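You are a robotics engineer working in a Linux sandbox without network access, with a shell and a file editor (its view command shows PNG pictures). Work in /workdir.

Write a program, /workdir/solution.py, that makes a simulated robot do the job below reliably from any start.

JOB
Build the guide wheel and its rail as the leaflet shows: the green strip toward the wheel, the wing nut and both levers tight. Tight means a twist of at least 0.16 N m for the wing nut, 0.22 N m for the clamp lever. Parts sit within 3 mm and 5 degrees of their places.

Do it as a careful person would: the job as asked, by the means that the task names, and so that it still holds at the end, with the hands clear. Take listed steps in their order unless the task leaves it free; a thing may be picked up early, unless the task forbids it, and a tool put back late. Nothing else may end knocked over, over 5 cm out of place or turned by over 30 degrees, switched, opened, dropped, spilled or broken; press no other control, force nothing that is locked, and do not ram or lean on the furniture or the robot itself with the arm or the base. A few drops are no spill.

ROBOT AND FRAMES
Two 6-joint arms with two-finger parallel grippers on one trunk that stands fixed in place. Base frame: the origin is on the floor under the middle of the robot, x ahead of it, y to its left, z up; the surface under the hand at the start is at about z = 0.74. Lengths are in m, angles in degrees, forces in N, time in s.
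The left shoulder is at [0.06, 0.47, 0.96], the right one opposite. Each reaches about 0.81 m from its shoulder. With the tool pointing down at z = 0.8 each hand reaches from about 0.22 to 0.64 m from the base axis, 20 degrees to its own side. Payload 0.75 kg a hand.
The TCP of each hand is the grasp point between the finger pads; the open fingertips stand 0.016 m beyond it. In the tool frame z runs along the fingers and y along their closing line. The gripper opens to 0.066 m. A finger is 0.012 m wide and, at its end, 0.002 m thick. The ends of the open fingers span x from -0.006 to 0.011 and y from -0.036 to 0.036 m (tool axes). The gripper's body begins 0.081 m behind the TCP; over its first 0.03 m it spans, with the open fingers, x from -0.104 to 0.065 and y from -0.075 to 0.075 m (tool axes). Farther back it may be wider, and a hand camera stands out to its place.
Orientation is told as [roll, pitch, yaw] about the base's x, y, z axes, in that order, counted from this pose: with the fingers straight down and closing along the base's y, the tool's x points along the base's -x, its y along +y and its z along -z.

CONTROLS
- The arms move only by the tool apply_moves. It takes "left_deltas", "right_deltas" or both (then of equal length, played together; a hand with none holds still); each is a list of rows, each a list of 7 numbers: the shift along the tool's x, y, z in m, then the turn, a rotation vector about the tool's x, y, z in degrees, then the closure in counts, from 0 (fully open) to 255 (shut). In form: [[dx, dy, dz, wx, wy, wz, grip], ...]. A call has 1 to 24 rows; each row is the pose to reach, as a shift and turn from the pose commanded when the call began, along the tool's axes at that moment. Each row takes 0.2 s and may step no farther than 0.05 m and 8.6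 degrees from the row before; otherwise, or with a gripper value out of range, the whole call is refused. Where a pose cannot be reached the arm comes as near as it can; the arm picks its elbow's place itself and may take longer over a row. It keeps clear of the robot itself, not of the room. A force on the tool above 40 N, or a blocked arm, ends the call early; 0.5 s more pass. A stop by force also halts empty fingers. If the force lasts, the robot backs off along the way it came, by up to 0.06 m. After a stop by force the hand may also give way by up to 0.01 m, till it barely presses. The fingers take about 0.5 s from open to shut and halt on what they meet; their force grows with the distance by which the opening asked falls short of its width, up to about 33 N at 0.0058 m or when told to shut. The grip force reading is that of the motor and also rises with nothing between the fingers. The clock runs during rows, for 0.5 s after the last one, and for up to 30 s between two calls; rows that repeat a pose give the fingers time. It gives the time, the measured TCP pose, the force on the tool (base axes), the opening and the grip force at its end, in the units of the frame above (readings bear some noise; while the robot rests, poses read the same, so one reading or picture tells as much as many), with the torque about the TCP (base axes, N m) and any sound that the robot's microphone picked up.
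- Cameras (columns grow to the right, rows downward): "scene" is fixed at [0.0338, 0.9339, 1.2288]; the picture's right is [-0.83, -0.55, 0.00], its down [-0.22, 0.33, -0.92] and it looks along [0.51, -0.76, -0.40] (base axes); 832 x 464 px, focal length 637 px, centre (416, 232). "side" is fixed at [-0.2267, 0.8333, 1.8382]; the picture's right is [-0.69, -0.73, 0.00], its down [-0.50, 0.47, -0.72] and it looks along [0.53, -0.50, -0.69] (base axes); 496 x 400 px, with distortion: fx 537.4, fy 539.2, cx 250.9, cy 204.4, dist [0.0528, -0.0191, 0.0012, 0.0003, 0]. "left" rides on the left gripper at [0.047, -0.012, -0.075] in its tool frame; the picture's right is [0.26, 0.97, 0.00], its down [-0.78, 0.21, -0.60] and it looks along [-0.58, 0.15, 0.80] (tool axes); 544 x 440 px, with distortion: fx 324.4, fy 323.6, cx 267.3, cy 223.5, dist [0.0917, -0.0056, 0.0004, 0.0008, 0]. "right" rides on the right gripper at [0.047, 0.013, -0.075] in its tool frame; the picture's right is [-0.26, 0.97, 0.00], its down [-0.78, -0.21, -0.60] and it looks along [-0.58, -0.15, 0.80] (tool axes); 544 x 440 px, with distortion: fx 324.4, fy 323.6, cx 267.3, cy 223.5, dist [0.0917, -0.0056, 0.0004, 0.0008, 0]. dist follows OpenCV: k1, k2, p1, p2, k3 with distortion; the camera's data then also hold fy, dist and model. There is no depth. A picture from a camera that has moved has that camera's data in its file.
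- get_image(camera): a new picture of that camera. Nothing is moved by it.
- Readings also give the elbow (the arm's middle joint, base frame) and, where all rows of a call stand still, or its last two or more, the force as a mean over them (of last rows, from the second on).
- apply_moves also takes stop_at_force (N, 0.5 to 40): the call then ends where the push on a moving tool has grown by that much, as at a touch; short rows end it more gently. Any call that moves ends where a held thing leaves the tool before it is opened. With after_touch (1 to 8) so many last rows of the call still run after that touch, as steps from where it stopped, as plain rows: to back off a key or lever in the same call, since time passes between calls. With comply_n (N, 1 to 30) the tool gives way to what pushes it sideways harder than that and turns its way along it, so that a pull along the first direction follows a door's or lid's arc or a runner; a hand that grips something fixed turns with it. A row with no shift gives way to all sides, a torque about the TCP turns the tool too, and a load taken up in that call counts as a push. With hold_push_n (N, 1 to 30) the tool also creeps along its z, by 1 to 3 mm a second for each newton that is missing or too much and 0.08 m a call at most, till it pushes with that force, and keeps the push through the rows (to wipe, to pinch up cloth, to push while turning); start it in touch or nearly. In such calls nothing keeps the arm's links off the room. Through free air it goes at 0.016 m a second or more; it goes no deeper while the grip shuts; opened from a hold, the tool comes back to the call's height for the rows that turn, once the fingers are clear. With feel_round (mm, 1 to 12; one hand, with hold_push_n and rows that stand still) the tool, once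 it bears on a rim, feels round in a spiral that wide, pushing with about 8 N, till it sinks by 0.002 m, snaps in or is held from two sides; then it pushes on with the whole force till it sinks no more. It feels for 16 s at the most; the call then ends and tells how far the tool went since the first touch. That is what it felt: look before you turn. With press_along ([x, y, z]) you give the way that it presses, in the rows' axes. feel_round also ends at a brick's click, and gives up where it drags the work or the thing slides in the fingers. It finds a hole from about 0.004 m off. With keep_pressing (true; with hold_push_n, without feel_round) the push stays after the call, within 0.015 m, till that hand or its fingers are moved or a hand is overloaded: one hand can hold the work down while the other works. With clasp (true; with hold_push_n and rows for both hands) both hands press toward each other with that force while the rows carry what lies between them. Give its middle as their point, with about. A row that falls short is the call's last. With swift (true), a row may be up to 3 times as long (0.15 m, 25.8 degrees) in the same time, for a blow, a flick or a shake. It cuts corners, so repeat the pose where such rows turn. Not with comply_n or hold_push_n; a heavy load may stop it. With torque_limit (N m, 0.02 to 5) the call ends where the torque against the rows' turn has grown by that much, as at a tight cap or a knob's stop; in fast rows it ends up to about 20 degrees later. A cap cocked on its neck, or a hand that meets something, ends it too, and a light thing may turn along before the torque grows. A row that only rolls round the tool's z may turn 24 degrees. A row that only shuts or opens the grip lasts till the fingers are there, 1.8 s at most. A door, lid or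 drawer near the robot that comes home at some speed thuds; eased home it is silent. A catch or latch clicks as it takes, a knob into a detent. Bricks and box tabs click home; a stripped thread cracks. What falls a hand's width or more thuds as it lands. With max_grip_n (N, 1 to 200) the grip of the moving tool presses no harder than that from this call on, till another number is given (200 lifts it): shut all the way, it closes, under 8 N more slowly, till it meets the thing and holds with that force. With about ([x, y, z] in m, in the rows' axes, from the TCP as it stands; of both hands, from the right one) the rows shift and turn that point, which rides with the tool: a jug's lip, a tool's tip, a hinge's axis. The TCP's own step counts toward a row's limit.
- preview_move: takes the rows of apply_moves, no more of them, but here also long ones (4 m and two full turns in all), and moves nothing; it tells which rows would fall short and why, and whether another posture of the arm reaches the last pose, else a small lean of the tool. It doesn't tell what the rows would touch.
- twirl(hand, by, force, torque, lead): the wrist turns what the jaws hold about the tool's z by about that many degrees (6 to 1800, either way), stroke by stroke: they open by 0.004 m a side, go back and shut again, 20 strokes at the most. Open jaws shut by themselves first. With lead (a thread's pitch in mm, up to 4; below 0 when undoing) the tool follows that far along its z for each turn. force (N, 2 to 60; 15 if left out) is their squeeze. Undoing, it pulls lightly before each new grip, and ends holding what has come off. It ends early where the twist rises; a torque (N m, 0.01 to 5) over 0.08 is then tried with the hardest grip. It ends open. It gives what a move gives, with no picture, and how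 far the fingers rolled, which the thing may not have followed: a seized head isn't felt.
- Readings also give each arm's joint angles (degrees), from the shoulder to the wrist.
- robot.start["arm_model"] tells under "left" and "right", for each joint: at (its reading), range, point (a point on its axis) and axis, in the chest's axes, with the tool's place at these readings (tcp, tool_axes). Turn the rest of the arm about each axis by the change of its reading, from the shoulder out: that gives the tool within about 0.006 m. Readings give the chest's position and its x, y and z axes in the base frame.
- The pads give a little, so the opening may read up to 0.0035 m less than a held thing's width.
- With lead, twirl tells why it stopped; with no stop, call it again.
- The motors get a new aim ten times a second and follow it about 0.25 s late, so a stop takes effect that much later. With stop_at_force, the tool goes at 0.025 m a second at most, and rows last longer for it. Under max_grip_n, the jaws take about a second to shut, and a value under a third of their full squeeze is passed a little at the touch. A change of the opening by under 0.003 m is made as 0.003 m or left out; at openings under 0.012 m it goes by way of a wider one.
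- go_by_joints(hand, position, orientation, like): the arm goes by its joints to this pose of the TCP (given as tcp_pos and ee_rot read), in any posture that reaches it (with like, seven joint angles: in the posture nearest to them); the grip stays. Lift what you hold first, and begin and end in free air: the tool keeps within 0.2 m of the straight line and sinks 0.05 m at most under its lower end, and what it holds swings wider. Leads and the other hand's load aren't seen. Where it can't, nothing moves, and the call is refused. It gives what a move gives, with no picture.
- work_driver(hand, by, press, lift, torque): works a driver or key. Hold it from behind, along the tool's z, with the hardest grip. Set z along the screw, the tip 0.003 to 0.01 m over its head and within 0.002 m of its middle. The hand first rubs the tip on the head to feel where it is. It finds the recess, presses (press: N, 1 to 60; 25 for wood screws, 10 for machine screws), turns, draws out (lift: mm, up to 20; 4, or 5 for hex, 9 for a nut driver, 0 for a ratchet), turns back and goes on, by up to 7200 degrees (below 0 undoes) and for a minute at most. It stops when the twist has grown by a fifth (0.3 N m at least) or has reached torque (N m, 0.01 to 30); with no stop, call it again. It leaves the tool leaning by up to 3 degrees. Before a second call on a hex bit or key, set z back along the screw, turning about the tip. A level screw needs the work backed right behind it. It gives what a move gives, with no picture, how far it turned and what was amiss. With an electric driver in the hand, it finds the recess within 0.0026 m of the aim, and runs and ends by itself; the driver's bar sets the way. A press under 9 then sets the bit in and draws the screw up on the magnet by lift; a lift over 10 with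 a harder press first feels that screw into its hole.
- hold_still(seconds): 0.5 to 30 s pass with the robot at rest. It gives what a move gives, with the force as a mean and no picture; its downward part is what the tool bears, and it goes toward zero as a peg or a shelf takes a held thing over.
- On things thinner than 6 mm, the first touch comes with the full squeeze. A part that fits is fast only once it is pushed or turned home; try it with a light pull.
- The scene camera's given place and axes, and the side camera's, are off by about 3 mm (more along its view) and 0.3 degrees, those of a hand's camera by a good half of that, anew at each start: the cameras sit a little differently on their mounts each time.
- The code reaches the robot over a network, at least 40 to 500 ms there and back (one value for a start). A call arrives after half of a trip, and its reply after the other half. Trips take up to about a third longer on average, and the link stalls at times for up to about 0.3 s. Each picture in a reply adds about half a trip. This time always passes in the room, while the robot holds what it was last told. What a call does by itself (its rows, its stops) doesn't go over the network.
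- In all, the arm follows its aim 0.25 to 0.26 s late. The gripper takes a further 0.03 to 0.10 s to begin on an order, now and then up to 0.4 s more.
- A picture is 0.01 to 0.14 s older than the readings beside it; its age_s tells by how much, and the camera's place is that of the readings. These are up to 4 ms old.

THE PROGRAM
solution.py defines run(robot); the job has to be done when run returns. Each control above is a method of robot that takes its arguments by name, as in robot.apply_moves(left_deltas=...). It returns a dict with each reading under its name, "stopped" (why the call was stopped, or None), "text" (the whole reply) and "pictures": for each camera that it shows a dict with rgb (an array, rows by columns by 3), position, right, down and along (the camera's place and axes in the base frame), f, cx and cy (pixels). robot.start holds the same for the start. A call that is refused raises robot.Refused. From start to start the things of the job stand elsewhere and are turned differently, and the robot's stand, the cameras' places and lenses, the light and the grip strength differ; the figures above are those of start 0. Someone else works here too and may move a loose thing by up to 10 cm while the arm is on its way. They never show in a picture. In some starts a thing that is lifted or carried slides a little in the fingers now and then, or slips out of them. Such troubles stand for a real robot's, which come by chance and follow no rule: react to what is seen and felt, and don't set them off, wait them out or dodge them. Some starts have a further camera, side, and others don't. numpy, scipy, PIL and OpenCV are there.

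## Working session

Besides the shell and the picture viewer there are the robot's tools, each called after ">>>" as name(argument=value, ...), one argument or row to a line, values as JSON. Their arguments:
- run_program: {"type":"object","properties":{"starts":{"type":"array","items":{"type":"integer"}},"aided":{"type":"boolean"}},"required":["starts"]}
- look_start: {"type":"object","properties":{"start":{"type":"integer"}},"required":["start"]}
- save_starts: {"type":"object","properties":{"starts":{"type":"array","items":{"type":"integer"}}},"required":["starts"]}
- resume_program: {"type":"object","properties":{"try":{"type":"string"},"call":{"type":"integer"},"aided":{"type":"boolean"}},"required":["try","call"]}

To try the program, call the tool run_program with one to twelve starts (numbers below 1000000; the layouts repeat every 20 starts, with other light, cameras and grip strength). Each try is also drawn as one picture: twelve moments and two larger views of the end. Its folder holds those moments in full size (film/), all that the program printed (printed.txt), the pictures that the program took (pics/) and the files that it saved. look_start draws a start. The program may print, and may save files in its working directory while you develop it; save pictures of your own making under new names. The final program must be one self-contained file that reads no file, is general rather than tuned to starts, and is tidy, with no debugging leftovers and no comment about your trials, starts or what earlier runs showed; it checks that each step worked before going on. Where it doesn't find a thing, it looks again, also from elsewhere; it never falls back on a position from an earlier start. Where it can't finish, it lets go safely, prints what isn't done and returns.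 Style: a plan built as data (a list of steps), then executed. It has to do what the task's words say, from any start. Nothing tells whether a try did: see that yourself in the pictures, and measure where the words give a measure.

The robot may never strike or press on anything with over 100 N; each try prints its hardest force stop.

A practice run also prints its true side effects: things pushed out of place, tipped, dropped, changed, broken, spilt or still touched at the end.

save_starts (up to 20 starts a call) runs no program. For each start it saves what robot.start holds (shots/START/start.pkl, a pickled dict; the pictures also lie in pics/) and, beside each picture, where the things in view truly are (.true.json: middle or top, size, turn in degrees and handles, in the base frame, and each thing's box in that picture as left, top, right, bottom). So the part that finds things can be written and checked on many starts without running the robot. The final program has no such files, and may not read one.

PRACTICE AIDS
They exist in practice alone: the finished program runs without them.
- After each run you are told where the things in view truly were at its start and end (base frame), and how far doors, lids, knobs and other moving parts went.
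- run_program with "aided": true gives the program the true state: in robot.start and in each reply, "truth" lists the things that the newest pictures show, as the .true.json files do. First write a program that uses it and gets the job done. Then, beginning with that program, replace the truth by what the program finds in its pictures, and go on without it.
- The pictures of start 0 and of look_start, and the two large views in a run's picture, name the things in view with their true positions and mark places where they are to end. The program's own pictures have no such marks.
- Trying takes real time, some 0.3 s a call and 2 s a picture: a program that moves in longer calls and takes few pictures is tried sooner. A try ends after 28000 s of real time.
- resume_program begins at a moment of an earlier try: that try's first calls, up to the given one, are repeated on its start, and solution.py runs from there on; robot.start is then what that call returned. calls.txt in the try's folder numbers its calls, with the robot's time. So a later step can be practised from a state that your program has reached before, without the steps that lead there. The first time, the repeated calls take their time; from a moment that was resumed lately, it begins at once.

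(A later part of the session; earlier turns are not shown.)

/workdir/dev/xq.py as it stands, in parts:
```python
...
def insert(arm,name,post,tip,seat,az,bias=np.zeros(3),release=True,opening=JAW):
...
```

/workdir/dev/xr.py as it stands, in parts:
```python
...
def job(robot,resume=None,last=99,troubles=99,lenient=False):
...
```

```bash
cd /workdir; cat dev/xr.py; cat src/a_base.py src/b_arm.py
```

```text
"dev wrapper round the real classes"
from harness import *
import importlib,glob,os,json
TOP=sorted(os.path.basename(f)[:-3] for f in glob.glob('/workdir/src/?_*.py'))[-1]
M=importlib.import_module(TOP); globals().update({k:v for k,v in vars(M).items() if not k.startswith('__')})
from viz import draw,sheet,save
from xp import Counting,truth,layout,viewpoint,VIEWS
from xq import tguess
PICS=[]; LOG=[]; JOINTS=[0]
def log(*a): LOG.append(' '.join(map(str,a)))
def rep(arm,tag,goal=None):
    r=arm.rig.robot.last; h=arm.side; T=arm.tool; goal=arm.tool_at(arm.aim) if goal is None else goal
    log('%-10s'%tag,h[0],'n%d t%.0f'%(arm.rig.robot.n,r['clock']),'tcp',(T[:3,3]*1e3).round(1),'err',(twist_to(goal,T)[3:]*1e3).round(1),(twist_to(goal,T)[:3]/DEG).round(1),'F',r[h+'_force'],'T',r[h+'_torque'],'w',r[h+'_grip_width'],'STOP '+r['stopped'][:90] if r['stopped'] else '',*sounds(r))
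_call=Rig.call
def call(self,control,**k):
    who=sys._getframe(1); names=[]
    while who and len(names)<12: names.append(who.f_code.co_name); who=who.f_back
    tag=next((n for n in names if n not in('play','slide','send','creep','go','bring','order','call','move','leg','climb','glide')),'')
    r=_call(self,control,**k)
    if control=='go_by_joints':
        a=self.arms[k['hand']]; log('go',tag,a.side[0],'n%d'%self.robot.n,(a.q/DEG).round(),np.round(k['position'],3),'|F| %.0f'%np.linalg.norm(a.force),'STOP '+r['stopped'][:90] if r['stopped'] else '',*sounds(r))
    elif control=='apply_moves' and 'feel_round' not in k:
        for a in self.arms.values():
            if a.side+'_deltas' in k:
                rep(a,tag)
                if a.thing: LOG[-1]+=' part %s'%((a.tool@a.held)[:3,3]*1e3-[0,0,740]).round(1)
    elif control!='get_image' and sounds(r): log('SOUND',control,*sounds(r))
    return r
Rig.call=call
def sounds(r): return ['SOUND '+l[:100] for l in r['text'].split('\n') if 'sound' in l or 'heard' in l]
def note_fit(self,who,shot,thing,guess,fit,fits=()):
    tw=twist_to(guess,fit.pose); im=draw(shot,[(thing.shape,fit.pose)],1)
    cv2.putText(im,'%d %s %s %.2f/%d'%(len(PICS),who,thing.kind,fit.score,fit.count),(4,16),0,.6,(255,255,0),2); PICS.append(im)
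    log('   see',len(PICS)-1,'s%d'%(len(SHOTS)-1),who,thing.kind,'%.2f/%d'%(fit.score,fit.count),(tw[:3]/DEG).round(1),(tw[3:]*1e3).round(1),'sd',(np.sqrt(np.diag(fit.covariance))[3:]*1e3).round(2),'at',(fit.pose[:3,3]*1e3).round(1),'yaw %.0f'%(yaw_of(fit.pose)/DEG),
        *(['#%d of'%fits.index(fit),np.round([f.support for f in fits]).astype(int)] if len(fits)>1 and fit is not fits[0] else []))
Cell.note_fit=note_fit
_fit=Surveyor.fit
def fit_(self,shot,thing,guess,*a,**k):
    f=_fit(self,shot,thing,guess,*a,**k); who=sys._getframe(1).f_code.co_name
    if who.startswith('check_') and who not in('check_hold','check_post'): note_fit(self,who[6:],shot,thing,guess,f)
    return f
Surveyor.fit=fit_
Cell.note_find=lambda self,thing,m,s,T: log('   find',thing.kind,'%.2f*%.2f'%(m,s),(T[:3,3]*1e3).round(),'yaw %.0f tilt %.0f'%(yaw_of(T)/DEG,tilt_of(T)/DEG))
def note_glance(self,shots,strange):
    log('   glance s%d'%(len(SHOTS)-1),len(shots),'%.2f'%cv2.blur(strange,(5,5)).max())
Cell.note_glance=note_glance
Cell.note_plan=lambda self,p,c,m: log('PLAN',p.kind,p.post,'%.1f'%c,m and (m.arm.side,m.grasp.family,round(m.grasp.width*1e3),m.goal is not None and (m.goal[:3,3]*1e3).round()))
def note_trouble(self,step,t):
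    import traceback
    log('TROUBLE n%d'%self.rig.robot.n,step.title,t,'<',*['%s:%d'%(f.name,f.lineno) for f in traceback.extract_tb(t.__traceback__)[::-1][:5]])
Cell.note_trouble=note_trouble
def dump(cols=5):
    open('log.txt','w').write('\n'.join(LOG)+'\n')
    pickle.dump(PICS,open('pics.pkl','wb'))
def checkpoint(cell,name):
    rig=cell.rig; r=rig.robot; rig.call('hold_still',seconds=.5); rig.robot=None
    pickle.dump((r.n,cell),open(name+'.pkl','wb')); rig.robot=r; log('checkpoint',name,r.n)
def restore(robot,path,cls=None):
    n,cell=pickle.load(open('/workdir/runs/'+path+'.pkl','rb')); cell.rig.robot=Counting(robot,n)
    cell.__class__=Fitter; cell.__dict__.setdefault('bound_for',None)
    for t in cell.room.things+cell.room.missing: t.shape=SHAPES[t.kind]; t.skin=Thing(t.kind).skin
    return cell
def cheat(cell):
    for k,ts in truth(layout()).items():
        for t in ts:
            if k in SHAPES: cell.room.things.append(Thing(k,tguess(cell.calibration,t)))
SHOTS=[]
_look=Cell.look
def look(self,arm):
    sh=_look(self,arm); who=[sys._getframe(i).f_code.co_name for i in (1,2,3,4)]
    SHOTS.append(dict(n=self.rig.robot.n,who=who,side=arm.side,q=arm.q.copy(),opening=arm.opening,camera=sh.camera,tool=arm.tool,lens=(sh.focal,sh.centre,sh.lens),png=cv2.imencode('.png',sh.rgb)[1],
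        thing=arm.thing and arm.thing.kind,work=self.in_work and self.in_work.kind,leaflet=self.room.leaflet,held=None if arm.held is None else arm.held.copy(),plate=self.room.plate.copy(),things=[(t.kind,t.pose.copy(),bool(t.place)) for t in self.room.things]))
    return sh
Cell.look=look
def unshot(d):
    f,c,l=d['lens']; sh=Shot(dict(rgb=cv2.imdecode(d['png'],1),f=f[0],fy=f[1],cx=c[0],cy=c[1],dist=l),d['camera']); sh.hide_fingers(d['tool'],d['opening']); sh.d=d; return sh
def shots_of(run): return pickle.load(open('/workdir/runs/'+run+'/shots.pkl','rb'))
_dump=dump
def dump():
    open('log.txt','w').write('\n'.join(LOG)+'\n'); pickle.dump([cv2.imencode('.jpg',p)[1] for p in PICS],open('pics.pkl','wb')); pickle.dump(SHOTS,open('shots.pkl','wb'))

_feel=Arm.feel_round
def feel(self):
    b=self.tool@self.held; _call=self.rig.call; out=[]
    def call(c,**k):
        r=_call(c,**k)
        if 'feel_round' in k: out.append((r['stopped'],((self.tool@self.held)[:3,3]-b[:3,3])*1e3))
        return r
    self.rig.call=call
    try: _feel(self)
    finally: del self.rig.call
    log('FEEL',self.side,out[0][1].round(1),(out[0][0] or '')[30:90],'then',((self.tool@self.held)[:3,3]-b[:3,3])*1e3)
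Arm.feel_round=feel

def note(self,arm,lever,crank,angle,outward,twist):
    LOG.pop(); az=bearing(arm,lever.pose[:3,3]); tip=put(arm.tool,fingertip(crank))
    log('crank n%d aim %4.0f at %4.0f r %.0f/%.0f lean %.0f d %.0f z %.1f twist %.2f'%(arm.rig.robot.n,wrap(angle-az)/DEG,wrap(np.arctan2(outward[1],outward[0])-az)/DEG,np.linalg.norm(outward)*1e3,crank.radius*1e3,crank.lean/DEG,crank.depth*1e3,(tip[2]-lever.pose[2,3]-HANDLE_HEIGHT)*1e3,twist),arm.force)
Fitter.note=note
_cp=Calibration.check_plate
def cp(self,arm,shot,others=()):
    f=_cp(self,arm,shot,others); log('   plate',arm.side,'%.2f/%d'%(f.score,f.count),(self.plate[:3,3]*1e3).round(1),'%.2f'%(yaw_of(self.plate)/DEG)); return f
Calibration.check_plate=cp

class Enough(Exception): pass
def job(robot,resume=None,last=99,troubles=99,lenient=False):
    "whole plan with a checkpoint after each step; resume='RUN/sNN' goes on after that step"
    import traceback
    count=[0]
    def nt(self,step,t):
        note_trouble(self,step,t); count[0]+=1
        if count[0]>=troubles: raise Enough()
    Cell.note_trouble=nt
    if lenient:
        def soft(name,val):
            f=getattr(Fitter,name)
            def g(self,*a):
                try: return f(self,*a)
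                except Trouble as t: log('LENIENT',t); return val(*a)
            setattr(Fitter,name,g)
        soft('check_post',lambda arm,thing,place,heights: heights[0]); soft('check_rail',lambda *a: None)
    try:
        cell=restore(robot,resume) if resume else Fitter(Counting(robot)); t0=time.time()
        for i,step in enumerate(PLAN):
            if resume and i<=int(resume[-2:]) or i>last: continue
            log('STEP',i,step.title,'cpu %.0f'%time.process_time())
            if not cell.attempt(step): cell.attempt(PLAN[-1]); print('NOT DONE from',i,step.title); break
            checkpoint(cell,'s%02d'%i)
        else: print('done')
    except Enough: print('enough at step',i)
    except Exception: print(traceback.format_exc()[-900:]); log(traceback.format_exc())
    finally: dump()
def load(path):
    n,cell=pickle.load(open('/workdir/runs/'+path+'.pkl','rb')); cell.__class__=Fitter
    for t in cell.room.things+cell.room.missing: t.__dict__={**t.__dict__,**{k:v for k,v in Thing(t.kind).__dict__.items() if k not in('pose','place')}}
    return cell
def restore(robot,path):
    cell=load(path); cell.rig.robot=Counting(robot,pickle.load(open('/workdir/runs/'+path+'.pkl','rb'))[0]); return cell
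"""Builds the guide wheel and its rail with two arms, guided by the hand cameras."""
import contextlib
import functools
import itertools
from collections import namedtuple

import cv2
import numpy as np

MM = 1e-3
DEG = np.pi / 180
UP = np.array([0.0, 0.0, 1.0])
HANDS = ("left", "right")


class Trouble(Exception):
    """A step did not work out."""


class Halt(Trouble):
    """A move was stopped."""


# ---------------------------------------------------------------- poses

def rx(a):
    c, s = np.cos(a), np.sin(a)
    return np.array([[1, 0, 0], [0, c, -s], [0, s, c]])


def ry(a):
    c, s = np.cos(a), np.sin(a)
    return np.array([[c, 0, s], [0, 1, 0], [-s, 0, c]])


def rz(a):
    c, s = np.cos(a), np.sin(a)
    return np.array([[c, -s, 0], [s, c, 0], [0, 0, 1]])


def rot(vector):
    return cv2.Rodrigues(np.array(vector, float))[0]


def rotvec(R):
    v = np.array([R[2, 1] - R[1, 2], R[0, 2] - R[2, 0], R[1, 0] - R[0, 1]]) / 2
    sine, cosine = np.linalg.norm(v), (np.trace(R) - 1) / 2
    if cosine < -0.9:
        return cv2.Rodrigues(np.ascontiguousarray(R))[0].ravel()
    return v * np.arctan2(sine, cosine) / max(sine, 1e-12)


def pose(p=(0, 0, 0), R=np.eye(3)):
    T = np.eye(4)
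    T[:3, :3], T[:3, 3] = R, p
    return T


def inv(T):
    return pose(-T[:3, :3].T @ T[:3, 3], T[:3, :3].T)


def put(T, points):
    return np.asarray(points, float) @ T[:3, :3].T + T[:3, 3]


def moved(T, shift):
    T = np.array(T)
    T[..., :3, 3] += shift
    return T


def raised(T, height):
    return moved(T, UP * height)


def backed(T, distance):
    return T @ pose([0, 0, -distance])


def twisted(T, twist):
    """T turned about its own origin by twist[:3] and shifted by twist[3:], in base axes."""
    return pose(T[:3, 3] + twist[3:], rot(twist[:3]) @ T[:3, :3])


def twist_to(A, B):
    return np.r_[rotvec(B[:3, :3] @ A[:3, :3].T), B[:3, 3] - A[:3, 3]]


def swept(start, twist, count):
    return np.array([twisted(start, twist * (i + 1) / count) for i in range(count)])


def steps_for(twist, step, turn=6 * DEG):
    return int(max(np.linalg.norm(twist[3:]) / step, np.linalg.norm(twist[:3]) / turn)) + 1


def between(start, goal, step, count=None):
    """Poses on the straight way from start to goal: so many, or else in steps no longer than the given one."""
    twist = twist_to(start, goal)
    return swept(start, twist, count or steps_for(twist, step))


def through(corners, step):
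    """Poses on the straight ways from each corner to the next."""
    return np.array([T for a, b in itertools.pairwise(corners) for T in between(a, b, step)])


def nearest(poses, T):
    """Which of the poses is most like T."""
    return int(np.argmin([np.linalg.norm(twist_to(other, T) * [0.1, 0.1, 0.1, 1, 1, 1]) for other in poses]))


def carried(lever):
    """Maps a twist about one point to the same twist about the point that lies lever from it."""
    M = np.eye(6)
    M[3:, :3] = np.cross(np.eye(3), lever).T
    return M


def unit(v):
    v = np.asarray(v, float)
    return v / (np.sqrt(v ** 2 @ np.ones(v.shape[-1]))[..., None] + 1e-12)


def wrap(angle, period=2 * np.pi):
    return (angle + period / 2) % period - period / 2


def yaw_of(T):
    return np.arctan2(T[1, 0], T[0, 0])


def tilt_of(T):
    return np.arccos(np.clip(T[2, 2], -1, 1))


def spread(turn, shift):
    """Covariance of a twist from standard deviations in degrees and millimetres."""
    return np.diag(np.r_[np.ones(3) * turn * DEG, np.ones(3) * shift * MM] ** 2)


# ---------------------------------------------------------------- arm geometry

TOOL_DOWN = np.diag([-1.0, 1.0, -1.0])
FLANGE = np.array([[0, 0, 1.0], [0, 1, 0], [-1, 0, 0]])
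UPPER_ARM, FOREARM, HAND = np.array([0.05955, 0, 0.3]), 0.3, 0.1997
REACH = 0.602
JOINT_LOW = np.array([-172, -101, -80, -172, 4, -172]) * DEG
JOINT_HIGH = np.array([172, 69.8, 85, 172, 123, 172]) * DEG
JAW = 0.066
CAMERA_MOUNT = {"left": pose([0.04715, -0.01246, -0.0753], rot([-0.5447, -0.4193, 1.2642])),
                "right": pose([0.04715, 0.01246, -0.0753], rot([-0.4488, -0.5830, 1.7603]))}


def chain(shoulder, q):
    """Tool pose, joint axes and points on them."""
    R1 = rz(q[0])
    R2 = R1 @ ry(q[1])
    R3 = R2 @ ry(q[2])
    R5 = R3 @ rx(q[3]) @ ry(q[4])
    elbow = shoulder + R2 @ UPPER_ARM
    wrist = elbow + FOREARM * R3[:, 0]
    axes = np.array([UP, R1[:, 1], R1[:, 1], R3[:, 0], R5[:, 1], R5[:, 0]])
    points = np.array([shoulder, shoulder, elbow, wrist, wrist, wrist])
    return pose(wrist + HAND * R5[:, 0], R5 @ rx(q[5]) @ FLANGE), axes, points


def jacobian(axes, points, at):
    return np.vstack([axes.T, np.cross(axes, at - points).T])


def postures(shoulder, T, reach=REACH):
    """Joint angles, elbow up and wrist bent forward, for one tool pose or many; not a number if out of reach."""
    x, y, z = np.moveaxis(T[..., :3, 3] - HAND * T[..., :3, 2] - shoulder, -1, 0)
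    out, upper = np.hypot(x, y), np.linalg.norm(UPPER_ARM)
    span = np.hypot(out, z)
    span = np.where((span > 0.12) & (span < reach), span, np.nan)
    rise = np.arctan2(z, out) + np.arccos((upper ** 2 + span ** 2 - FOREARM ** 2) / (2 * upper * span))
    q0, q1 = np.arctan2(y, x), np.pi / 2 - rise - np.arctan2(UPPER_ARM[0], UPPER_ARM[2])
    dip = np.arctan2(upper * np.sin(rise) - z, out - upper * np.cos(rise))
    along = np.stack([np.cos(q0) * np.cos(dip), np.sin(q0) * np.cos(dip), -np.sin(dip)], -1)
    across = np.stack([-np.sin(q0), np.cos(q0), 0 * q0], -1)
    M = np.stack([along, across, np.cross(along, across)], -2) @ T[..., :3, :3] @ FLANGE.T
    q3, q4 = np.arctan2(M[..., 1, 0], -M[..., 2, 0]), np.arccos(np.clip(M[..., 0, 0], -1, 1))
    return np.stack([q0, q1, dip - q1, q3, q4, np.arctan2(M[..., 0, 1], M[..., 0, 2])], -1)


def weight_arms(axes, points, T):
    """Lever arms that the weights of upper arm, forearm and hand have about each joint."""
    down = np.cross(axes, UP)
    return np.c_[(down @ (points[2] - points[1])) * [1, 1, 0, 0, 0, 0],
                 (down @ (points[3] - points[2])) * [1, 1, 1, 0, 0, 0],
                 down @ (T[:3, 3] - points[3])]


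def euler(R):
    M = R @ TOOL_DOWN
    return np.array([np.arctan2(M[2, 1], M[2, 2]), -np.arcsin(np.clip(M[2, 0], -1, 1)), np.arctan2(M[1, 0], M[0, 0])])


def leaning(azimuth, lean):
    """Tool axes with the fingers closing level and pointing lean away from straight down, toward azimuth."""
    return rz(azimuth) @ ry(-lean) @ TOOL_DOWN
from a_base import *  # DEV


# ---------------------------------------------------------------- moving the arms

# Joint servos: degrees of sag per metre of lever arm, at rest, per N m of load, and their friction band.
SAG = np.array([[0, 0, 0], [-2.6, -2.3, -1.35], [0, -2.0, -0.45], [0, 0, -3.0], [0, 0, -1.05], [0, 0, 0]]) * DEG
SAG_AT_REST = np.array([0, 0.15, 0.12, 0, 0, 0]) * DEG
SOFTNESS = np.array([0.22, 0.35, 0.3, 1.4, 0.8, 1.0]) * DEG
BAND = np.array([0.1, 0.08, 0.3, 0.15, 0.22, 0.15]) * DEG
BAND_UNDER_LOAD = np.array([0, 1.27, 0.3, 0, 0, 0]) * DEG
STRETCHED, STRETCHED_PER_LOAD, INCH = -28 * DEG, 2.5 * DEG, 2.5 * DEG
RISING, SINKING = -1, 1
PACE = np.array([2.2, 2.2, 3, 6, 5, 6]) * DEG
# What is unknown about an arm: joint zeros, flex under its own weight, and how its camera sits.
UNKNOWN = np.r_[[3 * DEG] * 6, [0.6 * DEG] * 4, [0.2 * DEG] * 3, [1.7 * MM] * 3]


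def stairs(a, b):
    """Legs from joint readings a to b in which shoulder and elbow never go opposite ways."""
    top = np.r_[a[0], np.minimum(a, b)[1:3], a[3:]]
    if (a - top).max() < 0.3 * DEG:
        return [(b, SINKING)]
    return [(b, RISING)] if (b - top)[1:3].max() < 0.3 * DEG else [(top, RISING), (b, SINKING)]


class Arm:
    """One arm: its readings, its calibration, and commands that allow for sag and friction."""

    def __init__(self, rig, side):
        self.rig, self.side = rig, side
        self.sign = 1 if side == "left" else -1
        start = rig.robot.start
        self.shoulder = np.add(start["chest position"], start["arm_model"][side]["point"][1])
        self.errors = np.zeros(len(UNKNOWN))
        self.way = np.zeros(6)
        self.trim = np.zeros(3)
        self.load = 0.0
        self.closure = 0
        self.grasp = self.thing = self.held = None
        self.read(start)
        self.aim = self.q.copy()
        self.command = chain(self.shoulder, self.q)[0]

    def read(self, reply):
        """Takes the readings in; the joint angles are refined with the finer pose readings."""
        side, flip = self.side, -self.sign
        a = np.radians(reply[side + "_joint angles"])
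        coarse = np.array([flip * a[0], a[1], a[3] - np.pi / 2, flip * a[4], a[5], flip * a[6]])
        roll, pitch, yaw = np.radians(reply[side + "_ee_rot"])
        told = pose(reply[side + "_tcp_pos"], rz(yaw) @ ry(pitch) @ rx(roll) @ TOOL_DOWN)
        T, axes, points = chain(self.shoulder, coarse)
        weight = np.r_[[1 / 8e-4] * 3, [1e4] * 6, [1 / 6e-4] * 6]
        elbow = jacobian(axes, points, points[2])[3:] * [1, 1, 0, 0, 0, 0]
        A = np.vstack([jacobian(axes, points, T[:3, 3]), elbow, np.eye(6)])
        b = np.r_[twist_to(T, told), reply[side + "_elbow"] - points[2], np.zeros(6)]
        self.q = coarse + np.linalg.lstsq(A * weight[:, None], b * weight, rcond=None)[0]
        self.opening = reply[side + "_grip_width"]
        self.force, self.torque = np.array(reply[side + "_force"]), np.array(reply[side + "_torque"])

    def error_terms(self, q):
        """Maps the first ten unknowns to joint errors."""
        T, axes, points = chain(self.shoulder, q)
        arms = weight_arms(axes, points, T).sum(1)
        return np.c_[np.eye(6), np.diag(arms)[:, 1:5]]

    def true_joints(self, q):
        return q + self.error_terms(q) @ self.errors[:10]

    def tool_at(self, q):
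        return chain(self.shoulder, self.true_joints(q))[0]

    @property
    def tool(self):
        return self.tool_at(self.q)

    @property
    def holding(self):
        return self.thing is not None and self.opening > 0.4 * self.grasp.width

    @property
    def mount(self):
        return twisted(CAMERA_MOUNT[self.side], self.errors[10:])

    def camera_at(self, q):
        """Camera pose at joint readings q, and how it changes with the unknowns."""
        T, axes, points = chain(self.shoulder, self.true_joints(q))
        camera = T @ self.mount
        by_joints = jacobian(axes, points, camera[:3, 3])
        return camera, np.c_[by_joints @ self.error_terms(q), np.kron(np.eye(2), T[:3, :3])], by_joints

    def joints_for(self, T):
        q = postures(self.shoulder, T, REACH + 3 * MM)
        if np.isfinite(q).all():
            q = q - self.error_terms(q) @ self.errors[:10]
            if np.maximum(q - JOINT_HIGH, JOINT_LOW - q).max() < 1.5 * DEG:
                return np.minimum(q, JOINT_HIGH)
        raise Trouble(f"the {self.side} arm cannot reach a pose")

    def lead(self, q, way):
        """The pose to command so that joints that travel the given way come to rest at q."""
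        T, axes, points = chain(self.shoulder, q)
        arms = weight_arms(axes, points, T)
        borne = self.load * jacobian(axes, points, T[:3, 3])[5]
        band = BAND + BAND_UNDER_LOAD * np.abs(arms.sum(1))
        return q + (SAG * arms).sum(1) + SAG_AT_REST + SOFTNESS * borne + band * way

    @property
    def stretched(self):
        """The elbow angle beyond which the friction of the joints may read as a force that stops the arm."""
        return STRETCHED + STRETCHED_PER_LOAD * self.load

    def misled(self, halt):
        return "force on the tool" in str(halt) and self.q[2] < self.stretched

    def order(self, q, way):
        """Sends joints that travel the given way to readings q, and tells why they were stopped, if they were."""
        self.way, self.trim = way, np.zeros(3)
        c = self.lead(q, way)
        T, flip = chain(self.shoulder, c)[0], -self.sign
        like = np.degrees([flip * c[0], c[1], 0, c[2] + np.pi / 2, flip * c[3], c[4], flip * c[5]])
        stopped = self.rig.call("go_by_joints", hand=self.side, position=T[:3, 3].tolist(),
                                orientation=np.degrees(euler(T[:3, :3])).tolist(), like=like.tolist())["stopped"]
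        self.aim, self.command = (self.q.copy(), chain(self.shoulder, self.q)[0]) if stopped else (q.copy(), T)
        return stopped

    def relax(self):
        """Stays where the arm has got to, pressing on nothing."""
        self.order(self.q, np.zeros(6))

    def leg(self, q, sense=None):
        way = np.sign(q - self.q)
        way[1:3] = sense or way[1:3]
        if stopped := self.order(q, way):
            self.relax()
            raise Halt(stopped)

    def climb(self, goal):
        """Goes by the joints; where the arm is stretched by stairs, on which the friction of two joints cancels."""
        start = self.aim
        share = (self.stretched - start[2]) / (goal[2] - start[2] + 1e-9)
        corners = [start, start + share * (goal - start), goal] if 0.1 < share < 0.9 else [start, goal]
        for a, b in itertools.pairwise(corners):
            for q, sense in stairs(a, b) if a[2] + b[2] < 2 * self.stretched else [(b, None)]:
                if sense and (self.way[1:3] != sense).any():
                    self.leg(self.aim, sense)
                self.leg(q, sense)

    def inch(self, goal):
        for q in np.linspace(self.aim, goal, int(np.abs(goal - self.aim)[1:3].max() / INCH) + 2)[1:]:
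            self.climb(q)

    def go(self, goal):
        """Goes to joint readings through free air."""
        try:
            self.climb(goal)
        except Halt as halt:
            if not self.misled(halt):
                raise
            self.inch(goal)

    def line(self, goal, step=20 * MM, count=None):
        """Poses on the straight way from the last aim to goal."""
        return between(self.tool_at(self.aim), goal, step, count)

    def commands(self, poses):
        """What to command for the tool to pass through poses."""
        path = [self.joints_for(T) for T in poses]
        out, last = [], self.q if len(path) == 1 else self.aim
        for q in path:
            travel = q - last
            self.way = np.where(np.abs(travel) > 0.02 * DEG, np.sign(travel), self.way)
            out.append(moved(chain(self.shoulder, self.lead(q, self.way))[0], self.trim))
            last = q
        self.aim = path[-1].copy()
        return out

    def rows(self, commands):
        base, self.command = inv(self.command), commands[-1]
        steps = [base @ T for T in commands]
        return [[*T[:3, 3].tolist(), *np.degrees(rotvec(T[:3, :3])).tolist(), self.closure] for T in steps]

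    def play(self, poses):
        self.rig.play({self: poses})

    def slide(self, goal, step=20 * MM):
        self.play(self.line(goal, step))

    def glide(self, poses):
        """Passes along closely spaced poses, with all joints at a gentle pace."""
        effort = np.cumsum(np.linalg.norm(np.diff(postures(self.shoulder, poses), axis=0) / PACE, axis=1))
        self.play([poses[0], *poses[1:][np.diff(np.floor(effort), prepend=0) > 0], poses[-1]])

    def roll(self, angle, step=22 * DEG):
        """Turns the last joint alone."""
        self.aim[5] += angle
        count = int(abs(angle) / step) + 1
        self.rig.move({self: [self.command @ pose(R=rz(angle * (i + 1) / count)) for i in range(count)]})

    def push(self, point, direction):
        """The force with which a point of the tool presses along a direction, judged by how far it trails its aim."""
        T, axes, points = chain(self.shoulder, self.q)
        levers = direction @ jacobian(axes, points, put(T, point))[3:]
        return levers @ (self.aim - self.q) / (levers ** 2 @ SOFTNESS)

    def allow_for(self, goal, point):
        """Allows from now on for what a point of the tool has missed its goal by."""
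        self.trim = self.trim + 0.7 * np.clip(put(goal, point) - put(self.tool, point), -5 * MM, 5 * MM)

    def creep(self, goal, point, step=4 * MM):
        self.slide(goal, step)
        self.allow_for(goal, point)

    def settle(self, goal, point, tolerance):
        for _ in range(6):
            self.creep(goal, point)
            if np.linalg.norm(put(goal, point) - put(self.tool, point)) < tolerance:
                return True
        return False

    def feel_round(self):
        """Presses down lightly and seeks the hole under a held part."""
        self.rig.call("apply_moves", **{self.side + "_deltas": self.rows([self.command] * 3)}, hold_push_n=3,
                      feel_round=4, press_along=(-self.command[2, :3]).tolist())
        self.relax()

    def jaws(self, opening):
        self.closure = int(round(255 * np.clip(1 - opening / JAW, 0, 1)))
        self.rig.move({self: [self.command] * 3})


class Rig:
    """The robot's controls, with both arms kept up to date."""

    def __init__(self, robot):
        self.robot = robot
        self.arms = {side: Arm(self, side) for side in HANDS}

    def call(self, control, **arguments):
        try:
            reply = getattr(self.robot, control)(**arguments)
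        except self.robot.Refused as refusal:
            raise Trouble(f"{control} was refused: {refusal}") from None
        if "left_tcp_pos" in reply:
            for arm in self.arms.values():
                arm.read(reply)
        return reply

    def move(self, commands):
        """Commands one or both tools to a few poses each; if they are stopped, they stay where they have got to."""
        rows = {arm.side + "_deltas": arm.rows(commands[arm]) for arm in commands}
        if stopped := self.call("apply_moves", **rows)["stopped"]:
            for arm in commands:
                arm.relax()
            raise Halt(stopped)

    def send(self, paths):
        """Takes the tools of one or both arms through equally many poses, in rows as short as they have to be."""
        legs = {arm: list(itertools.pairwise([arm.command, *arm.commands(path)])) for arm, path in paths.items()}
        counts = np.max([[steps_for(twist_to(a, b), 48 * MM, 8.4 * DEG) for a, b in legs[arm]] for arm in legs], 0)
        commands = {arm: [T for (a, b), count in zip(legs[arm], counts) for T in between(a, b, 0, count)] for arm in legs}
        for first in range(0, counts.sum(), 24):
            self.move({arm: commands[arm][first:first + 24] for arm in commands})

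    def play(self, paths):
        """Like send, but inches past a stop that friction may have caused."""
        try:
            self.send(paths)
        except Halt as halt:
            if not (misled := [arm for arm in paths if arm.misled(halt)]):
                raise
            path = paths[misled[0]]
            done = min(nearest(path, misled[0].tool) + 2, len(path))
            for arm in paths:
                arm.inch(arm.joints_for(paths[arm][done - 1]))
            if done < len(path):
                self.play({arm: paths[arm][done:] for arm in paths})
```

```bash
cd /workdir; cat > solution.py <<'E'
import sys; sys.path.insert(0,'/workdir/dev')
from xr import *
def run(robot): job(robot,troubles=7)
E
cp solution.py dev/stub.py; cat dev/harness.py; cat src/c_vision.py src/e_parts.py src/f_room.py
```

```text
import sys,pickle,time
sys.path.insert(0,'/workdir/src'); sys.path.insert(0,'/workdir/dev')
import numpy as np
np.set_printoptions(precision=2,suppress=True,linewidth=200)
from b_arm import *  # DEV


# ---------------------------------------------------------------- pictures and edge models

# Points of one finger in tool axes, y counted from its inner face: tip corners, inner edge, outer edge.
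FINGER = np.array([[8.8, 0, 15.9], [-1.0, -0.2, 15.6], [-24.3, 6.2, -50], [8.8, 1.5, 15.9], [17.8, 22.4, -30]]) * MM
RED, DARK, ANY = (1, 0, 0), (-0.4, -0.4, -0.4), (0, 0, 0)
KNUCKLE = np.array([[19, 60, -60], [-28, 60, -60], [-28, 7, -60], [25, 28, -42]]) * MM


class Shot:
    """A picture with its camera's pose and lens, and the pixels that the fingers hide."""

    def __init__(self, picture, camera=None):
        self.rgb = np.ascontiguousarray(picture["rgb"])
        self.image = cv2.GaussianBlur(self.rgb.astype(np.float32), (0, 0), 0.7)
        self.hidden = np.zeros(self.rgb.shape[:2], np.uint8)
        self.focal = np.array([picture["f"], picture.get("fy", picture["f"])], float)
        self.centre = np.array([picture["cx"], picture["cy"]], float)
        self.lens = np.array(picture.get("dist", np.zeros(5)), float)
        if camera is None:
            u, _, v = np.linalg.svd(np.array([picture["right"], picture["down"], picture["along"]], float).T)
            camera = pose(picture["position"], u @ v)
        self.camera = camera

    def project(self, points):
        """Pixels of points; those behind the camera or far aside land outside the picture."""
        local = put(inv(self.camera), points)
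        xy = local[..., :2] / np.maximum(local[..., 2:], 1e-4)
        xy /= np.maximum(np.linalg.norm(xy, axis=-1, keepdims=True) / 2.5, 1)
        x, y, r = xy[..., 0], xy[..., 1], (xy ** 2).sum(-1)
        k1, k2, p1, p2, k3 = self.lens
        bent = np.stack([2 * p1 * x * y + p2 * (r + 2 * x * x), p1 * (r + 2 * y * y) + 2 * p2 * x * y], -1)
        return (xy * (1 + r * (k1 + r * (k2 + r * k3)))[..., None] + bent) * self.focal + self.centre

    def hide_fingers(self, tool, opening):
        for side in (1, -1):
            corners = (np.vstack([FINGER, KNUCKLE]) + [0, opening / 2, 0]) * [1, side, 1]
            steps = np.linspace(0, 1, 12)[:, None, None, None]
            pixels = self.project(put(tool, corners * steps + corners[:, None] * (1 - steps)))
            cv2.fillConvexPoly(self.hidden, cv2.convexHull(pixels.reshape(-1, 2).round().astype(np.int32)), 1)
        self.hidden = cv2.dilate(self.hidden, np.ones((7, 7), np.uint8))

    def colours(self, pixels):
        """Colours at a two-dimensional array of pixels, and which of them are in view."""
        u, v = pixels[..., 0].astype(np.float32), pixels[..., 1].astype(np.float32)
        return (cv2.remap(self.image, u, v, cv2.INTER_LINEAR, borderMode=cv2.BORDER_REPLICATE),
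                cv2.remap(self.hidden, u, v, cv2.INTER_NEAREST, borderValue=1) == 0)

    def edges_near(self, pixels, normals, keys, sigma):
        """Offsets along the normals to the places where the key colours fall off, and how clear they are."""
        span = np.ceil(3 * sigma.max()) + 2
        steps = np.arange(-span, span + 0.1, 0.5)
        lines = pixels[:, None] + steps[:, None] * normals[:, None]
        aside = 1.5 * normals[:, None, ::-1] * [1, -1]
        colour, seen = self.colours(lines)
        colour = (colour + self.colours(lines + aside)[0] + self.colours(lines - aside)[0]) / 3
        change, steps = colour[:, :-2] - colour[:, 2:], steps[2:-2]
        fall = np.where(keys.any(1)[:, None], np.einsum("nlc,nc->nl", change, keys), np.linalg.norm(change, axis=-1) - 1)
        before, here, after = fall[:, :-2], fall[:, 1:-1], fall[:, 2:]
        peak = (here >= before) & (here > after) & (here > 1.5) & seen[:, 1:-3] & seen[:, 3:-1]
        merit = peak * here * np.exp(-0.5 * (steps / (1.5 * sigma[:, None])) ** 2)
        best = np.arange(len(pixels)), merit.argmax(1)
        a, b, c = before[best], here[best], after[best]
        offset = steps[best[1]] + 0.25 * (a - c) / np.minimum(a - 2 * b + c, -1e-6)
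        found = merit[best] > 0
        return np.where(found, offset, 0), found * np.minimum(b / 8, 1)


def circle(radius, corners=72):
    a = np.arange(corners) * 2 * np.pi / corners
    return radius * np.c_[np.cos(a), np.sin(a)]


def rectangle(x0, x1, y0, y1):
    return np.array([[x0, y0], [x1, y0], [x1, y1], [x0, y1]], float)


class Prism:
    """A convex outline (mm, anticlockwise) drawn out along z, perhaps with bevelled rims and a bore.

    lines maps the names of the edges worth matching to colour weights that make the prism the brighter side, or to ANY.
    """

    def __init__(self, corners, low, high, lines=None, bore=0, bevel=0, crease=90, at=np.eye(4)):
        self.corners = np.array(corners, float) * MM
        self.low, self.high, self.bore, self.bevel = low * MM, high * MM, bore * MM, bevel * MM
        self.keys = {name: key for names, key in (lines or {}).items() for name in names.split()}
        self.crease, self.at, self.into = crease * DEG, at, inv(at)
        sides = np.roll(self.corners, -1, 0) - self.corners
        self.outward = unit(sides)[:, ::-1] * [1, -1]
        self.ends = np.r_[0, np.cumsum(np.linalg.norm(sides, axis=1))]
        self.hull = put(at, [[x, y, z] for x, y in self.corners for z in (self.low, self.high)])
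        self.centre = self.hull.mean(0)
        self.radius = np.linalg.norm(self.hull - self.centre, axis=1).max()
        self.normals = np.vstack([np.c_[self.outward, np.zeros(len(sides))], UP, -UP])
        self.offsets = np.r_[(self.outward * self.corners).sum(1), self.high, -self.low]

    def distance(self, points):
        """How far points lie outside the prism; below zero inside it."""
        points = put(self.into, points)
        aside = (self.outward @ points[:, :2].T - self.offsets[:-2, None]).max(0)
        if self.bore:
            aside = np.maximum(aside, self.bore - np.hypot(points[:, 0], points[:, 1]))
        beyond = np.maximum(points[:, 2] - self.high, self.low - points[:, 2])
        return np.hypot(np.maximum(aside, 0), np.maximum(beyond, 0)) + np.minimum(np.maximum(aside, beyond), 0)

    def skin(self, spacing):
        """Points on the upper and lower outline."""
        base = self.contour(spacing)[0]
        return put(self.at, np.vstack([np.c_[base, np.full(len(base), z)] for z in (self.low, self.high)]))

    def hides(self, points, eye):
        """Which points are hidden from the eye by this prism."""
        hidden = np.zeros(len(points), bool)
        middle = self.centre - eye
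        near = middle @ middle - np.maximum(unit(points - eye) @ middle, 0) ** 2 < self.radius ** 2
        if near.any():
            points, eye = put(self.into, points[near]), put(self.into, eye)
            rays = eye - points
            rate = self.normals @ rays.T + 1e-12
            reach = (self.offsets[:, None] - 0.2 * MM - self.normals @ points.T) / rate
            enter, leave = np.where(rate < 0, reach, 0).max(0), np.where(rate > 0, reach, 1).min(0)
            radii = [np.hypot(*(points + t[:, None] * rays).T[:2]) for t in (enter, leave)]
            hidden[near] = (enter < leave) & (np.maximum(*radii) > self.bore)
        return hidden

    def contour(self, spacing):
        """Evenly spaced points round the outline, and the outward normals there."""
        count = max(int(self.ends[-1] / spacing), 24)
        way = (np.arange(count) + 0.5) * self.ends[-1] / count
        closed = np.vstack([self.corners, self.corners[:1]])
        points = np.stack([np.interp(way, self.ends, column) for column in closed.T], 1)
        return points, self.outward[np.searchsorted(self.ends, way) - 1]

    def edges(self, eye, spacing):
        """Rows of point, direction (with the prism on its left) and colour key, for the edges that face the eye."""
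        eye = put(self.into, eye)
        contours = [(*self.contour(spacing), ("rim", "crease", "foot"))]
        if "bore" in self.keys and max(eye[2] - self.high, self.low - eye[2]) > 0.2 * np.hypot(*eye[:2]):
            ring = circle(1, max(int(2 * np.pi * self.bore / spacing), 20))
            contours.append((self.bore * ring, -ring, ("bore", "bore", "")))
        found = []
        for (base, outward, names), (cap, up) in itertools.product(contours, ((self.high, 1), (self.low, -1))):
            facing, above = ((eye[:2] - base) * outward).sum(1), up * (eye[2] - cap)
            view, along = np.arctan2(facing, above), up * outward @ [[0, 1, 0], [-1, 0, 0]]
            kinds = ((view + np.pi / 2, (above > 0) & (facing < 0), along),
                     (0 * view + self.crease, (above > 0) & (facing > 0), along),
                     (view - np.pi / 2, (above < 0) & (facing > 0), -along))
            for name, (slope, shown, directions) in zip(names, kinds):
                if name in self.keys and shown.any():
                    inward, down = self.bevel * (1 - np.sin(slope)), self.bevel * (1 - np.cos(slope))
                    points = np.column_stack([base - inward[:, None] * outward, cap - up * down])
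                    found.append((name, points[shown], directions[shown]))
        if "sides" in self.keys:
            front = 1 * (((eye[:2] - self.corners) * self.outward).sum(1) > 0)
            count = max(int((self.high - self.low) / spacing), 3)
            heights = np.linspace(self.low + self.bevel, self.high - self.bevel, 2 * count + 1)[1::2]
            changes = np.roll(front, 1) - front
            for i in np.flatnonzero(changes):
                found.append(("sides", [*self.corners[i], 0] + np.outer(heights, UP), np.tile(changes[i] * UP, (count, 1))))
        return np.vstack([np.zeros((0, 9))] + [
            np.hstack([put(self.at, points), directions @ self.at[:3, :3].T, np.full(points.shape, self.keys[name])])
            for name, points, directions in found])


def outline(shape, T, eye, others=()):
    """Edge points, directions and key colours of a shape at pose T, without what it or other things hide."""
    local = put(inv(T), eye)
    found = []
    for prism in shape:
        rows = prism.edges(local, 0.015 * np.linalg.norm(local))
        for other in shape:
            if other is not prism:
                rows = rows[~other.hides(rows[:, :3], local)]
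        found.append(rows)
    rows = np.vstack(found)
    points, shown = put(T, rows[:, :3]), np.ones(len(rows), bool)
    for other_shape, place in others:
        into = inv(place)
        their_points, their_eye = put(into, points), put(into, eye)
        for prism in other_shape:
            shown &= ~prism.hides(their_points, their_eye)
    return points[shown], rows[shown, 3:6] @ T[:3, :3].T, rows[shown, 6:]


def match(shot, points, directions, keys, sigma):
    """For the model points in view: which they are, pixels per metre across the edge, offsets and weights."""
    pixels = shot.project(points)
    seen = np.flatnonzero(shot.colours(pixels[None])[1][0]) if len(points) else []
    if len(seen) == 0:
        return np.zeros(0, int), np.zeros((0, 3)), np.zeros(0), np.zeros(0)
    pixels = pixels[seen]
    slopes = (shot.project(points[seen, None] + 1e-5 * np.eye(3)) - pixels[:, None]) / 1e-5
    normals = unit(np.einsum("nk,nkp->np", directions[seen], slopes))[:, ::-1] * [-1, 1]
    offset, clear = shot.edges_near(pixels, normals, keys[seen], np.full(len(seen), float(sigma)))
    return seen, np.einsum("np,nkp->nk", normals, slopes), offset, clear / (1 + (offset / sigma) ** 2) ** 2


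class Fit:
    """The pose of a shape that matches a picture best, given a guess and its covariance."""

    def __init__(self, shot, shape, guess, covariance, search, others=(), start=None):
        self.pose, prior = guess if start is None else start, np.linalg.inv(covariance)
        for sigma in np.r_[np.geomspace(max(search, 1), 1, 2 + int(2.5 * np.log(max(search, 1)))), 0.8]:
            points, directions, keys = outline(shape, self.pose, shot.camera[:3, 3], others)
            seen, slopes, offset, weight = match(shot, points, directions, keys, sigma)
            J = np.c_[np.cross(points[seen] - self.pose[:3, 3], slopes), slopes]
            weighted = J.T * weight / max(sigma, 1) ** 2
            self.information = weighted @ J
            self.covariance = np.linalg.inv(self.information + prior)
            step = self.covariance @ (weighted @ offset + prior @ twist_to(self.pose, guess))
            self.pose = twisted(self.pose, step)
        self.count, self.support = len(seen), weight.sum()
        self.score = self.support / max(self.count, 12)
from d_calibration import *  # DEV


# ---------------------------------------------------------------- the parts

FACE, SILHOUETTE = "rim crease bore", "rim foot sides"
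SCARLET, BLUE = (0.8, -0.8, 0), (0, -1.1, 0.85)
WING = [[10, 4.4], [23.6, 10.4], [23.6, 22.8], [21.1, 24.8], [4, 16.9]]
HOLE = 0.115

# Each frame stands in the middle of the part's underside, as it is fitted.
SHAPES = {
    "bush": [Prism(circle(15.85), 0, 14.2, {"crease bore": RED, "rim": (0.6, 0, -0.6), "foot sides": (0, 0, -1)}, 6.45, 1)],
    "disc": [Prism(circle(79.8), 0, 3.5, {"rim crease": ANY}, 6.3, 0.5),
             Prism(circle(33.8), 3.5, 6, {"rim": ANY}, 6.3),
             Prism(circle(16), 6, 50, {"rim crease sides": ANY, "bore": RED}, 6.3, 1, 0)],
    "tyre": [Prism(circle(53.8), 0, 35.8, {SILHOUETTE: (0.7, 0, -0.7), "bore": RED}, 35.4, 3.6, 57)],
    "hub": [Prism(circle(35.2), 0, 20, {"foot sides": RED}, 16.4, 1),
            Prism(circle(44.2), 20, 24, {"rim crease": RED}, 16.4, 0.7),
            Prism(circle(25.9), 24, 37.2, {FACE: RED}, 16.4, 0.7)],
    "bearing": [Prism(circle(15.7), 0, 15.9, {FACE: RED}, 6.4, 0.8),
                Prism(circle(13.4), 16.1, 16.2, {FACE: (-1, 0, 0)}, 8.9)],
    "spacer": [Prism(circle(11.9), 0, 11.9, {"crease bore": (1.5, 0, 0), SILHOUETTE: (0, -0.6, -0.6)}, 6.3, 0.7)],
    "nut": [Prism(circle(12), 0, 15.4, {SILHOUETTE: SCARLET, "crease bore": RED}, 4.1, 0.7),
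            *[Prism(WING, -3, 3, {SILHOUETTE: SCARLET}, 0, 1, at=pose(R=rz(a) @ rx(np.pi / 2))) for a in (0, np.pi)]],
    "sleeve": [Prism(circle(16.35), 0, 42, {"bore": RED, "rim crease foot sides": ANY}, 4.6, 0.8)],
    "rail": [Prism(rectangle(-149.8, 149.8, -13.2, 12.8), 0, 15.8, {"rim crease": RED}, 0, 0.7),
             Prism([[-149.8, 12.8], [149.8, 12.8], [134.3, 21.8], [-134.3, 21.8]], 0, 15.4, {SILHOUETTE: (0, 0.8, -1)}),
             *[Prism(circle(5.6), 15.7, 15.8, {"bore": RED}, 4.6, at=pose([x, 0, 0])) for x in (HOLE, -HOLE)]],
    "lever": [Prism(circle(15.8), 0, 16, {SILHOUETTE: BLUE}, 4.2, 1),
              Prism(circle(14), 16, 42.9, {SILHOUETTE: BLUE}, 0, 4.5),
              Prism([[6, -9.1], [61.3, -5.6], [61.3, 5.6], [6, 9.1]], 34.1, 42.9, {SILHOUETTE: BLUE}, 0, 1.5)],
}
REVERSIBLE = ("bush", "bearing", "spacer", "sleeve")
UPRIGHT, ON_SIDE, UPSIDE_DOWN = np.eye(3), rx(90 * DEG), rx(180 * DEG)
# The ways in which the parts can lie, the usual one first.
RESTS = {kind: [UPRIGHT, ON_SIDE] if kind in REVERSIBLE else [UPRIGHT] for kind in SHAPES}
RESTS["nut"] += [UPSIDE_DOWN, *(ON_SIDE @ rz(roll * DEG) for roll in (0, 22, -22))]
RESTS["lever"] = [rx(95 * DEG) @ rz(-7 * DEG), rx(-95 * DEG) @ rz(7 * DEG), UPRIGHT, UPSIDE_DOWN]
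from e_parts import *  # DEV


# ---------------------------------------------------------------- room for the hand

def block(x0, x1, y0, y1, z0, z1, spacing=14):
    """Points on the faces of a box that is given in mm."""
    axes = [np.linspace(a, b, int((b - a) / spacing) + 2) for a, b in ((x0, x1), (y0, y1), (z0, z1))]
    grid = np.stack(np.meshgrid(*axes), -1).reshape(-1, 3)
    return grid[((grid == grid.min(0)) | (grid == grid.max(0))).any(1)] * MM


def finger_skin():
    """Points on one finger in tool axes, y counted from its inner face."""
    depth = np.r_[0, 3, 6:50:5, 56:96:10]
    x0, x1 = np.maximum(-1 - 0.36 * depth, -28), np.minimum(8.8 + 0.22 * depth, 25)
    thickness = np.minimum(1.8 + 0.46 * depth, 42)
    return np.vstack([np.c_[x0 + (x1 - x0) * across, thickness * out, 15.9 - depth]
                      for across, out in itertools.product(np.linspace(0, 1, 5), repeat=2) if {across, out} & {0, 1}]) * MM


FINGER_SKIN = finger_skin()
BODY = np.vstack([block(-26, 26, -72, 72, -100, -78), block(-28, 28, -38, 38, -230, -100),
                  block(-112, -28, -24, 24, -140, -92), block(26, 52, -24, 24, -100, -88)])
CAMERA_BOX = block(-10, 10, -10, 10, -20, 0, 10)
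BODY_MARGIN = 4 * MM

POSTS = {"axle": np.array([0, 0, 128]) * MM, "left": np.array([105.1, 115.1, 81]) * MM,
         "right": np.array([105.1, -115.1, 81]) * MM}
FIXTURES = [*PLATE, Prism(circle(15, 12), 10, 24), Prism(circle(6, 12), 24, 109), Prism(circle(4.1, 12), 109, 128),
            *[Prism(circle(4.1, 12), 10, 81, at=pose(POSTS[side] * [1, 1, 0])) for side in HANDS]]
LEAFLET = [Prism([[-12, 0], [200, 0], [150, 280], [115, 280]], -240, 240, at=pose(R=rx(np.pi / 2)))]
STAND = [Prism(rectangle(-300, 205, -700, 700), 0, 835)]
BENCH_TOP = np.array([[-0.19, -0.68], [0.42, 0.68]])
Place = namedtuple("Place", "kind post seat")
WHEEL = [Place(kind, "axle", seat * MM)
         for kind, seat in (("bush", 24), ("disc", 38), ("tyre", 41.3), ("hub", 57), ("bearing", 88), ("spacer", 104))]
NUT = Place("nut", "axle", 117 * MM)
SLEEVES = [Place("sleeve", side, 10 * MM) for side in HANDS]
RAIL = Place("rail", "left", 52 * MM)
LEVERS = [Place("lever", side, 68 * MM) for side in HANDS]
PLACES = [*WHEEL, NUT, *SLEEVES, RAIL, *LEVERS]
ACROSS = rz(np.pi / 2)
KIT = ["tyre", "disc", "rail", "hub", "lever", "lever", "nut", "bush", "sleeve", "sleeve", "bearing", "spacer"]


class Thing:
    """A part, where it was last seen, and the place that it has been fitted in."""

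    def __init__(self, kind, T=None):
        self.kind, self.pose, self.place = kind, T, None
        self.shape = SHAPES[kind]
        self.skin = np.vstack([prism.skin(6 * MM) for prism in self.shape])
        self.centre = (self.skin.min(0) + self.skin.max(0)) / 2

    @property
    def middle(self):
        return put(self.pose, self.centre)

    def resting(self, R):
        """The pose in which the part, turned by R, lies on the plane z = 0 with its middle over the origin."""
        return pose([*-R[:2] @ self.centre, -(self.skin @ R[2]).min()], R)


@functools.lru_cache
def hand_skin(side, opening):
    """Points on a hand in tool axes, and the room that each should be given."""
    finger = FINGER_SKIN + [0, opening / 2, 0]
    points = np.vstack([finger, finger * [1, -1, 1], BODY, put(CAMERA_MOUNT[side], CAMERA_BOX)])
    return points, BODY_MARGIN * (np.arange(len(points)) >= 2 * len(finger))


class Solids:
    """Shapes at their poses, to be kept clear of."""

    def __init__(self, placed):
        self.prisms = [(prism, inv(T)) for shape, T in placed for prism in shape]
        hulls = [put(T, prism.hull) for shape, T in placed for prism in shape]
        self.boxes = np.array([[hull.min(0), hull.max(0)] for hull in hulls])[..., None]

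    def gap(self, points, margins=0.0, enough=0.03):
        """The least distance of points, less their margins, as far as it is under enough."""
        margins, columns, least = margins + np.zeros(len(points)), points.T.copy(), enough
        low, high = self.boxes[:, 0] - max(enough, 0) - BODY_MARGIN, self.boxes[:, 1] + max(enough, 0) + BODY_MARGIN
        for i in np.flatnonzero(((low[..., 0] < columns.max(1)) & (high[..., 0] > columns.min(1))).all(1)):
            near = np.flatnonzero(((columns > low[i]) & (columns < high[i])).all(0))
            if len(near):
                prism, into = self.prisms[i]
                least = min(least, (prism.distance(put(into, points[near])) - margins[near]).min())
        return least


class Room:
    """What stands on and round the bench."""

    def __init__(self, plate, leaflet):
        self.plate, self.leaflet = plate, leaflet
        self.things, self.missing = [], [Thing(kind) for kind in KIT]
        self.fresh = False

    def loose(self, kind=None):
        return [thing for thing in self.things if not thing.place and kind in (None, thing.kind)]

    def at(self, place):
        return next((thing for thing in self.things if thing.place == place), None)

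    def lose(self, *things):
        self.things = [thing for thing in self.things if thing not in things]
        self.missing = sorted({*self.missing, *things}, key=lambda thing: KIT.index(thing.kind))

    def gain(self, thing):
        self.missing.remove(thing)
        self.things.append(thing)

    def parts(self, *left_out):
        return [(thing.shape, thing.pose) for thing in self.things if thing not in left_out]

    def contents(self, *left_out):
        return [(FIXTURES, self.plate), (LEAFLET, self.leaflet), (STAND, np.eye(4)), *self.parts(*left_out)]

    def over(self, post, height):
        """The point on a post's axis at a height above the bench."""
        return put(self.plate, [*POSTS[post][:2], height])

    def seated(self, place):
        """The pose of a part in its place."""
        if place == RAIL:
            return self.plate @ pose([POSTS[place.post][0], 0, place.seat], ACROSS)
        return pose(self.over(place.post, place.seat))

    def on_bench(self, points, inset=0.0):
        local = put(inv(self.plate), points)[..., :2]
        return ((local > BENCH_TOP[0] + inset) & (local < BENCH_TOP[1] - inset)).all()

    def clearance(self, skin, tool, solids, enough):
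        """A hand's distance from the solids and the bench."""
        points = put(tool, skin[0])
        return solids.gap(points, skin[1], min((points[:, 2] - skin[1]).min() - self.plate[2, 3], enough))
```

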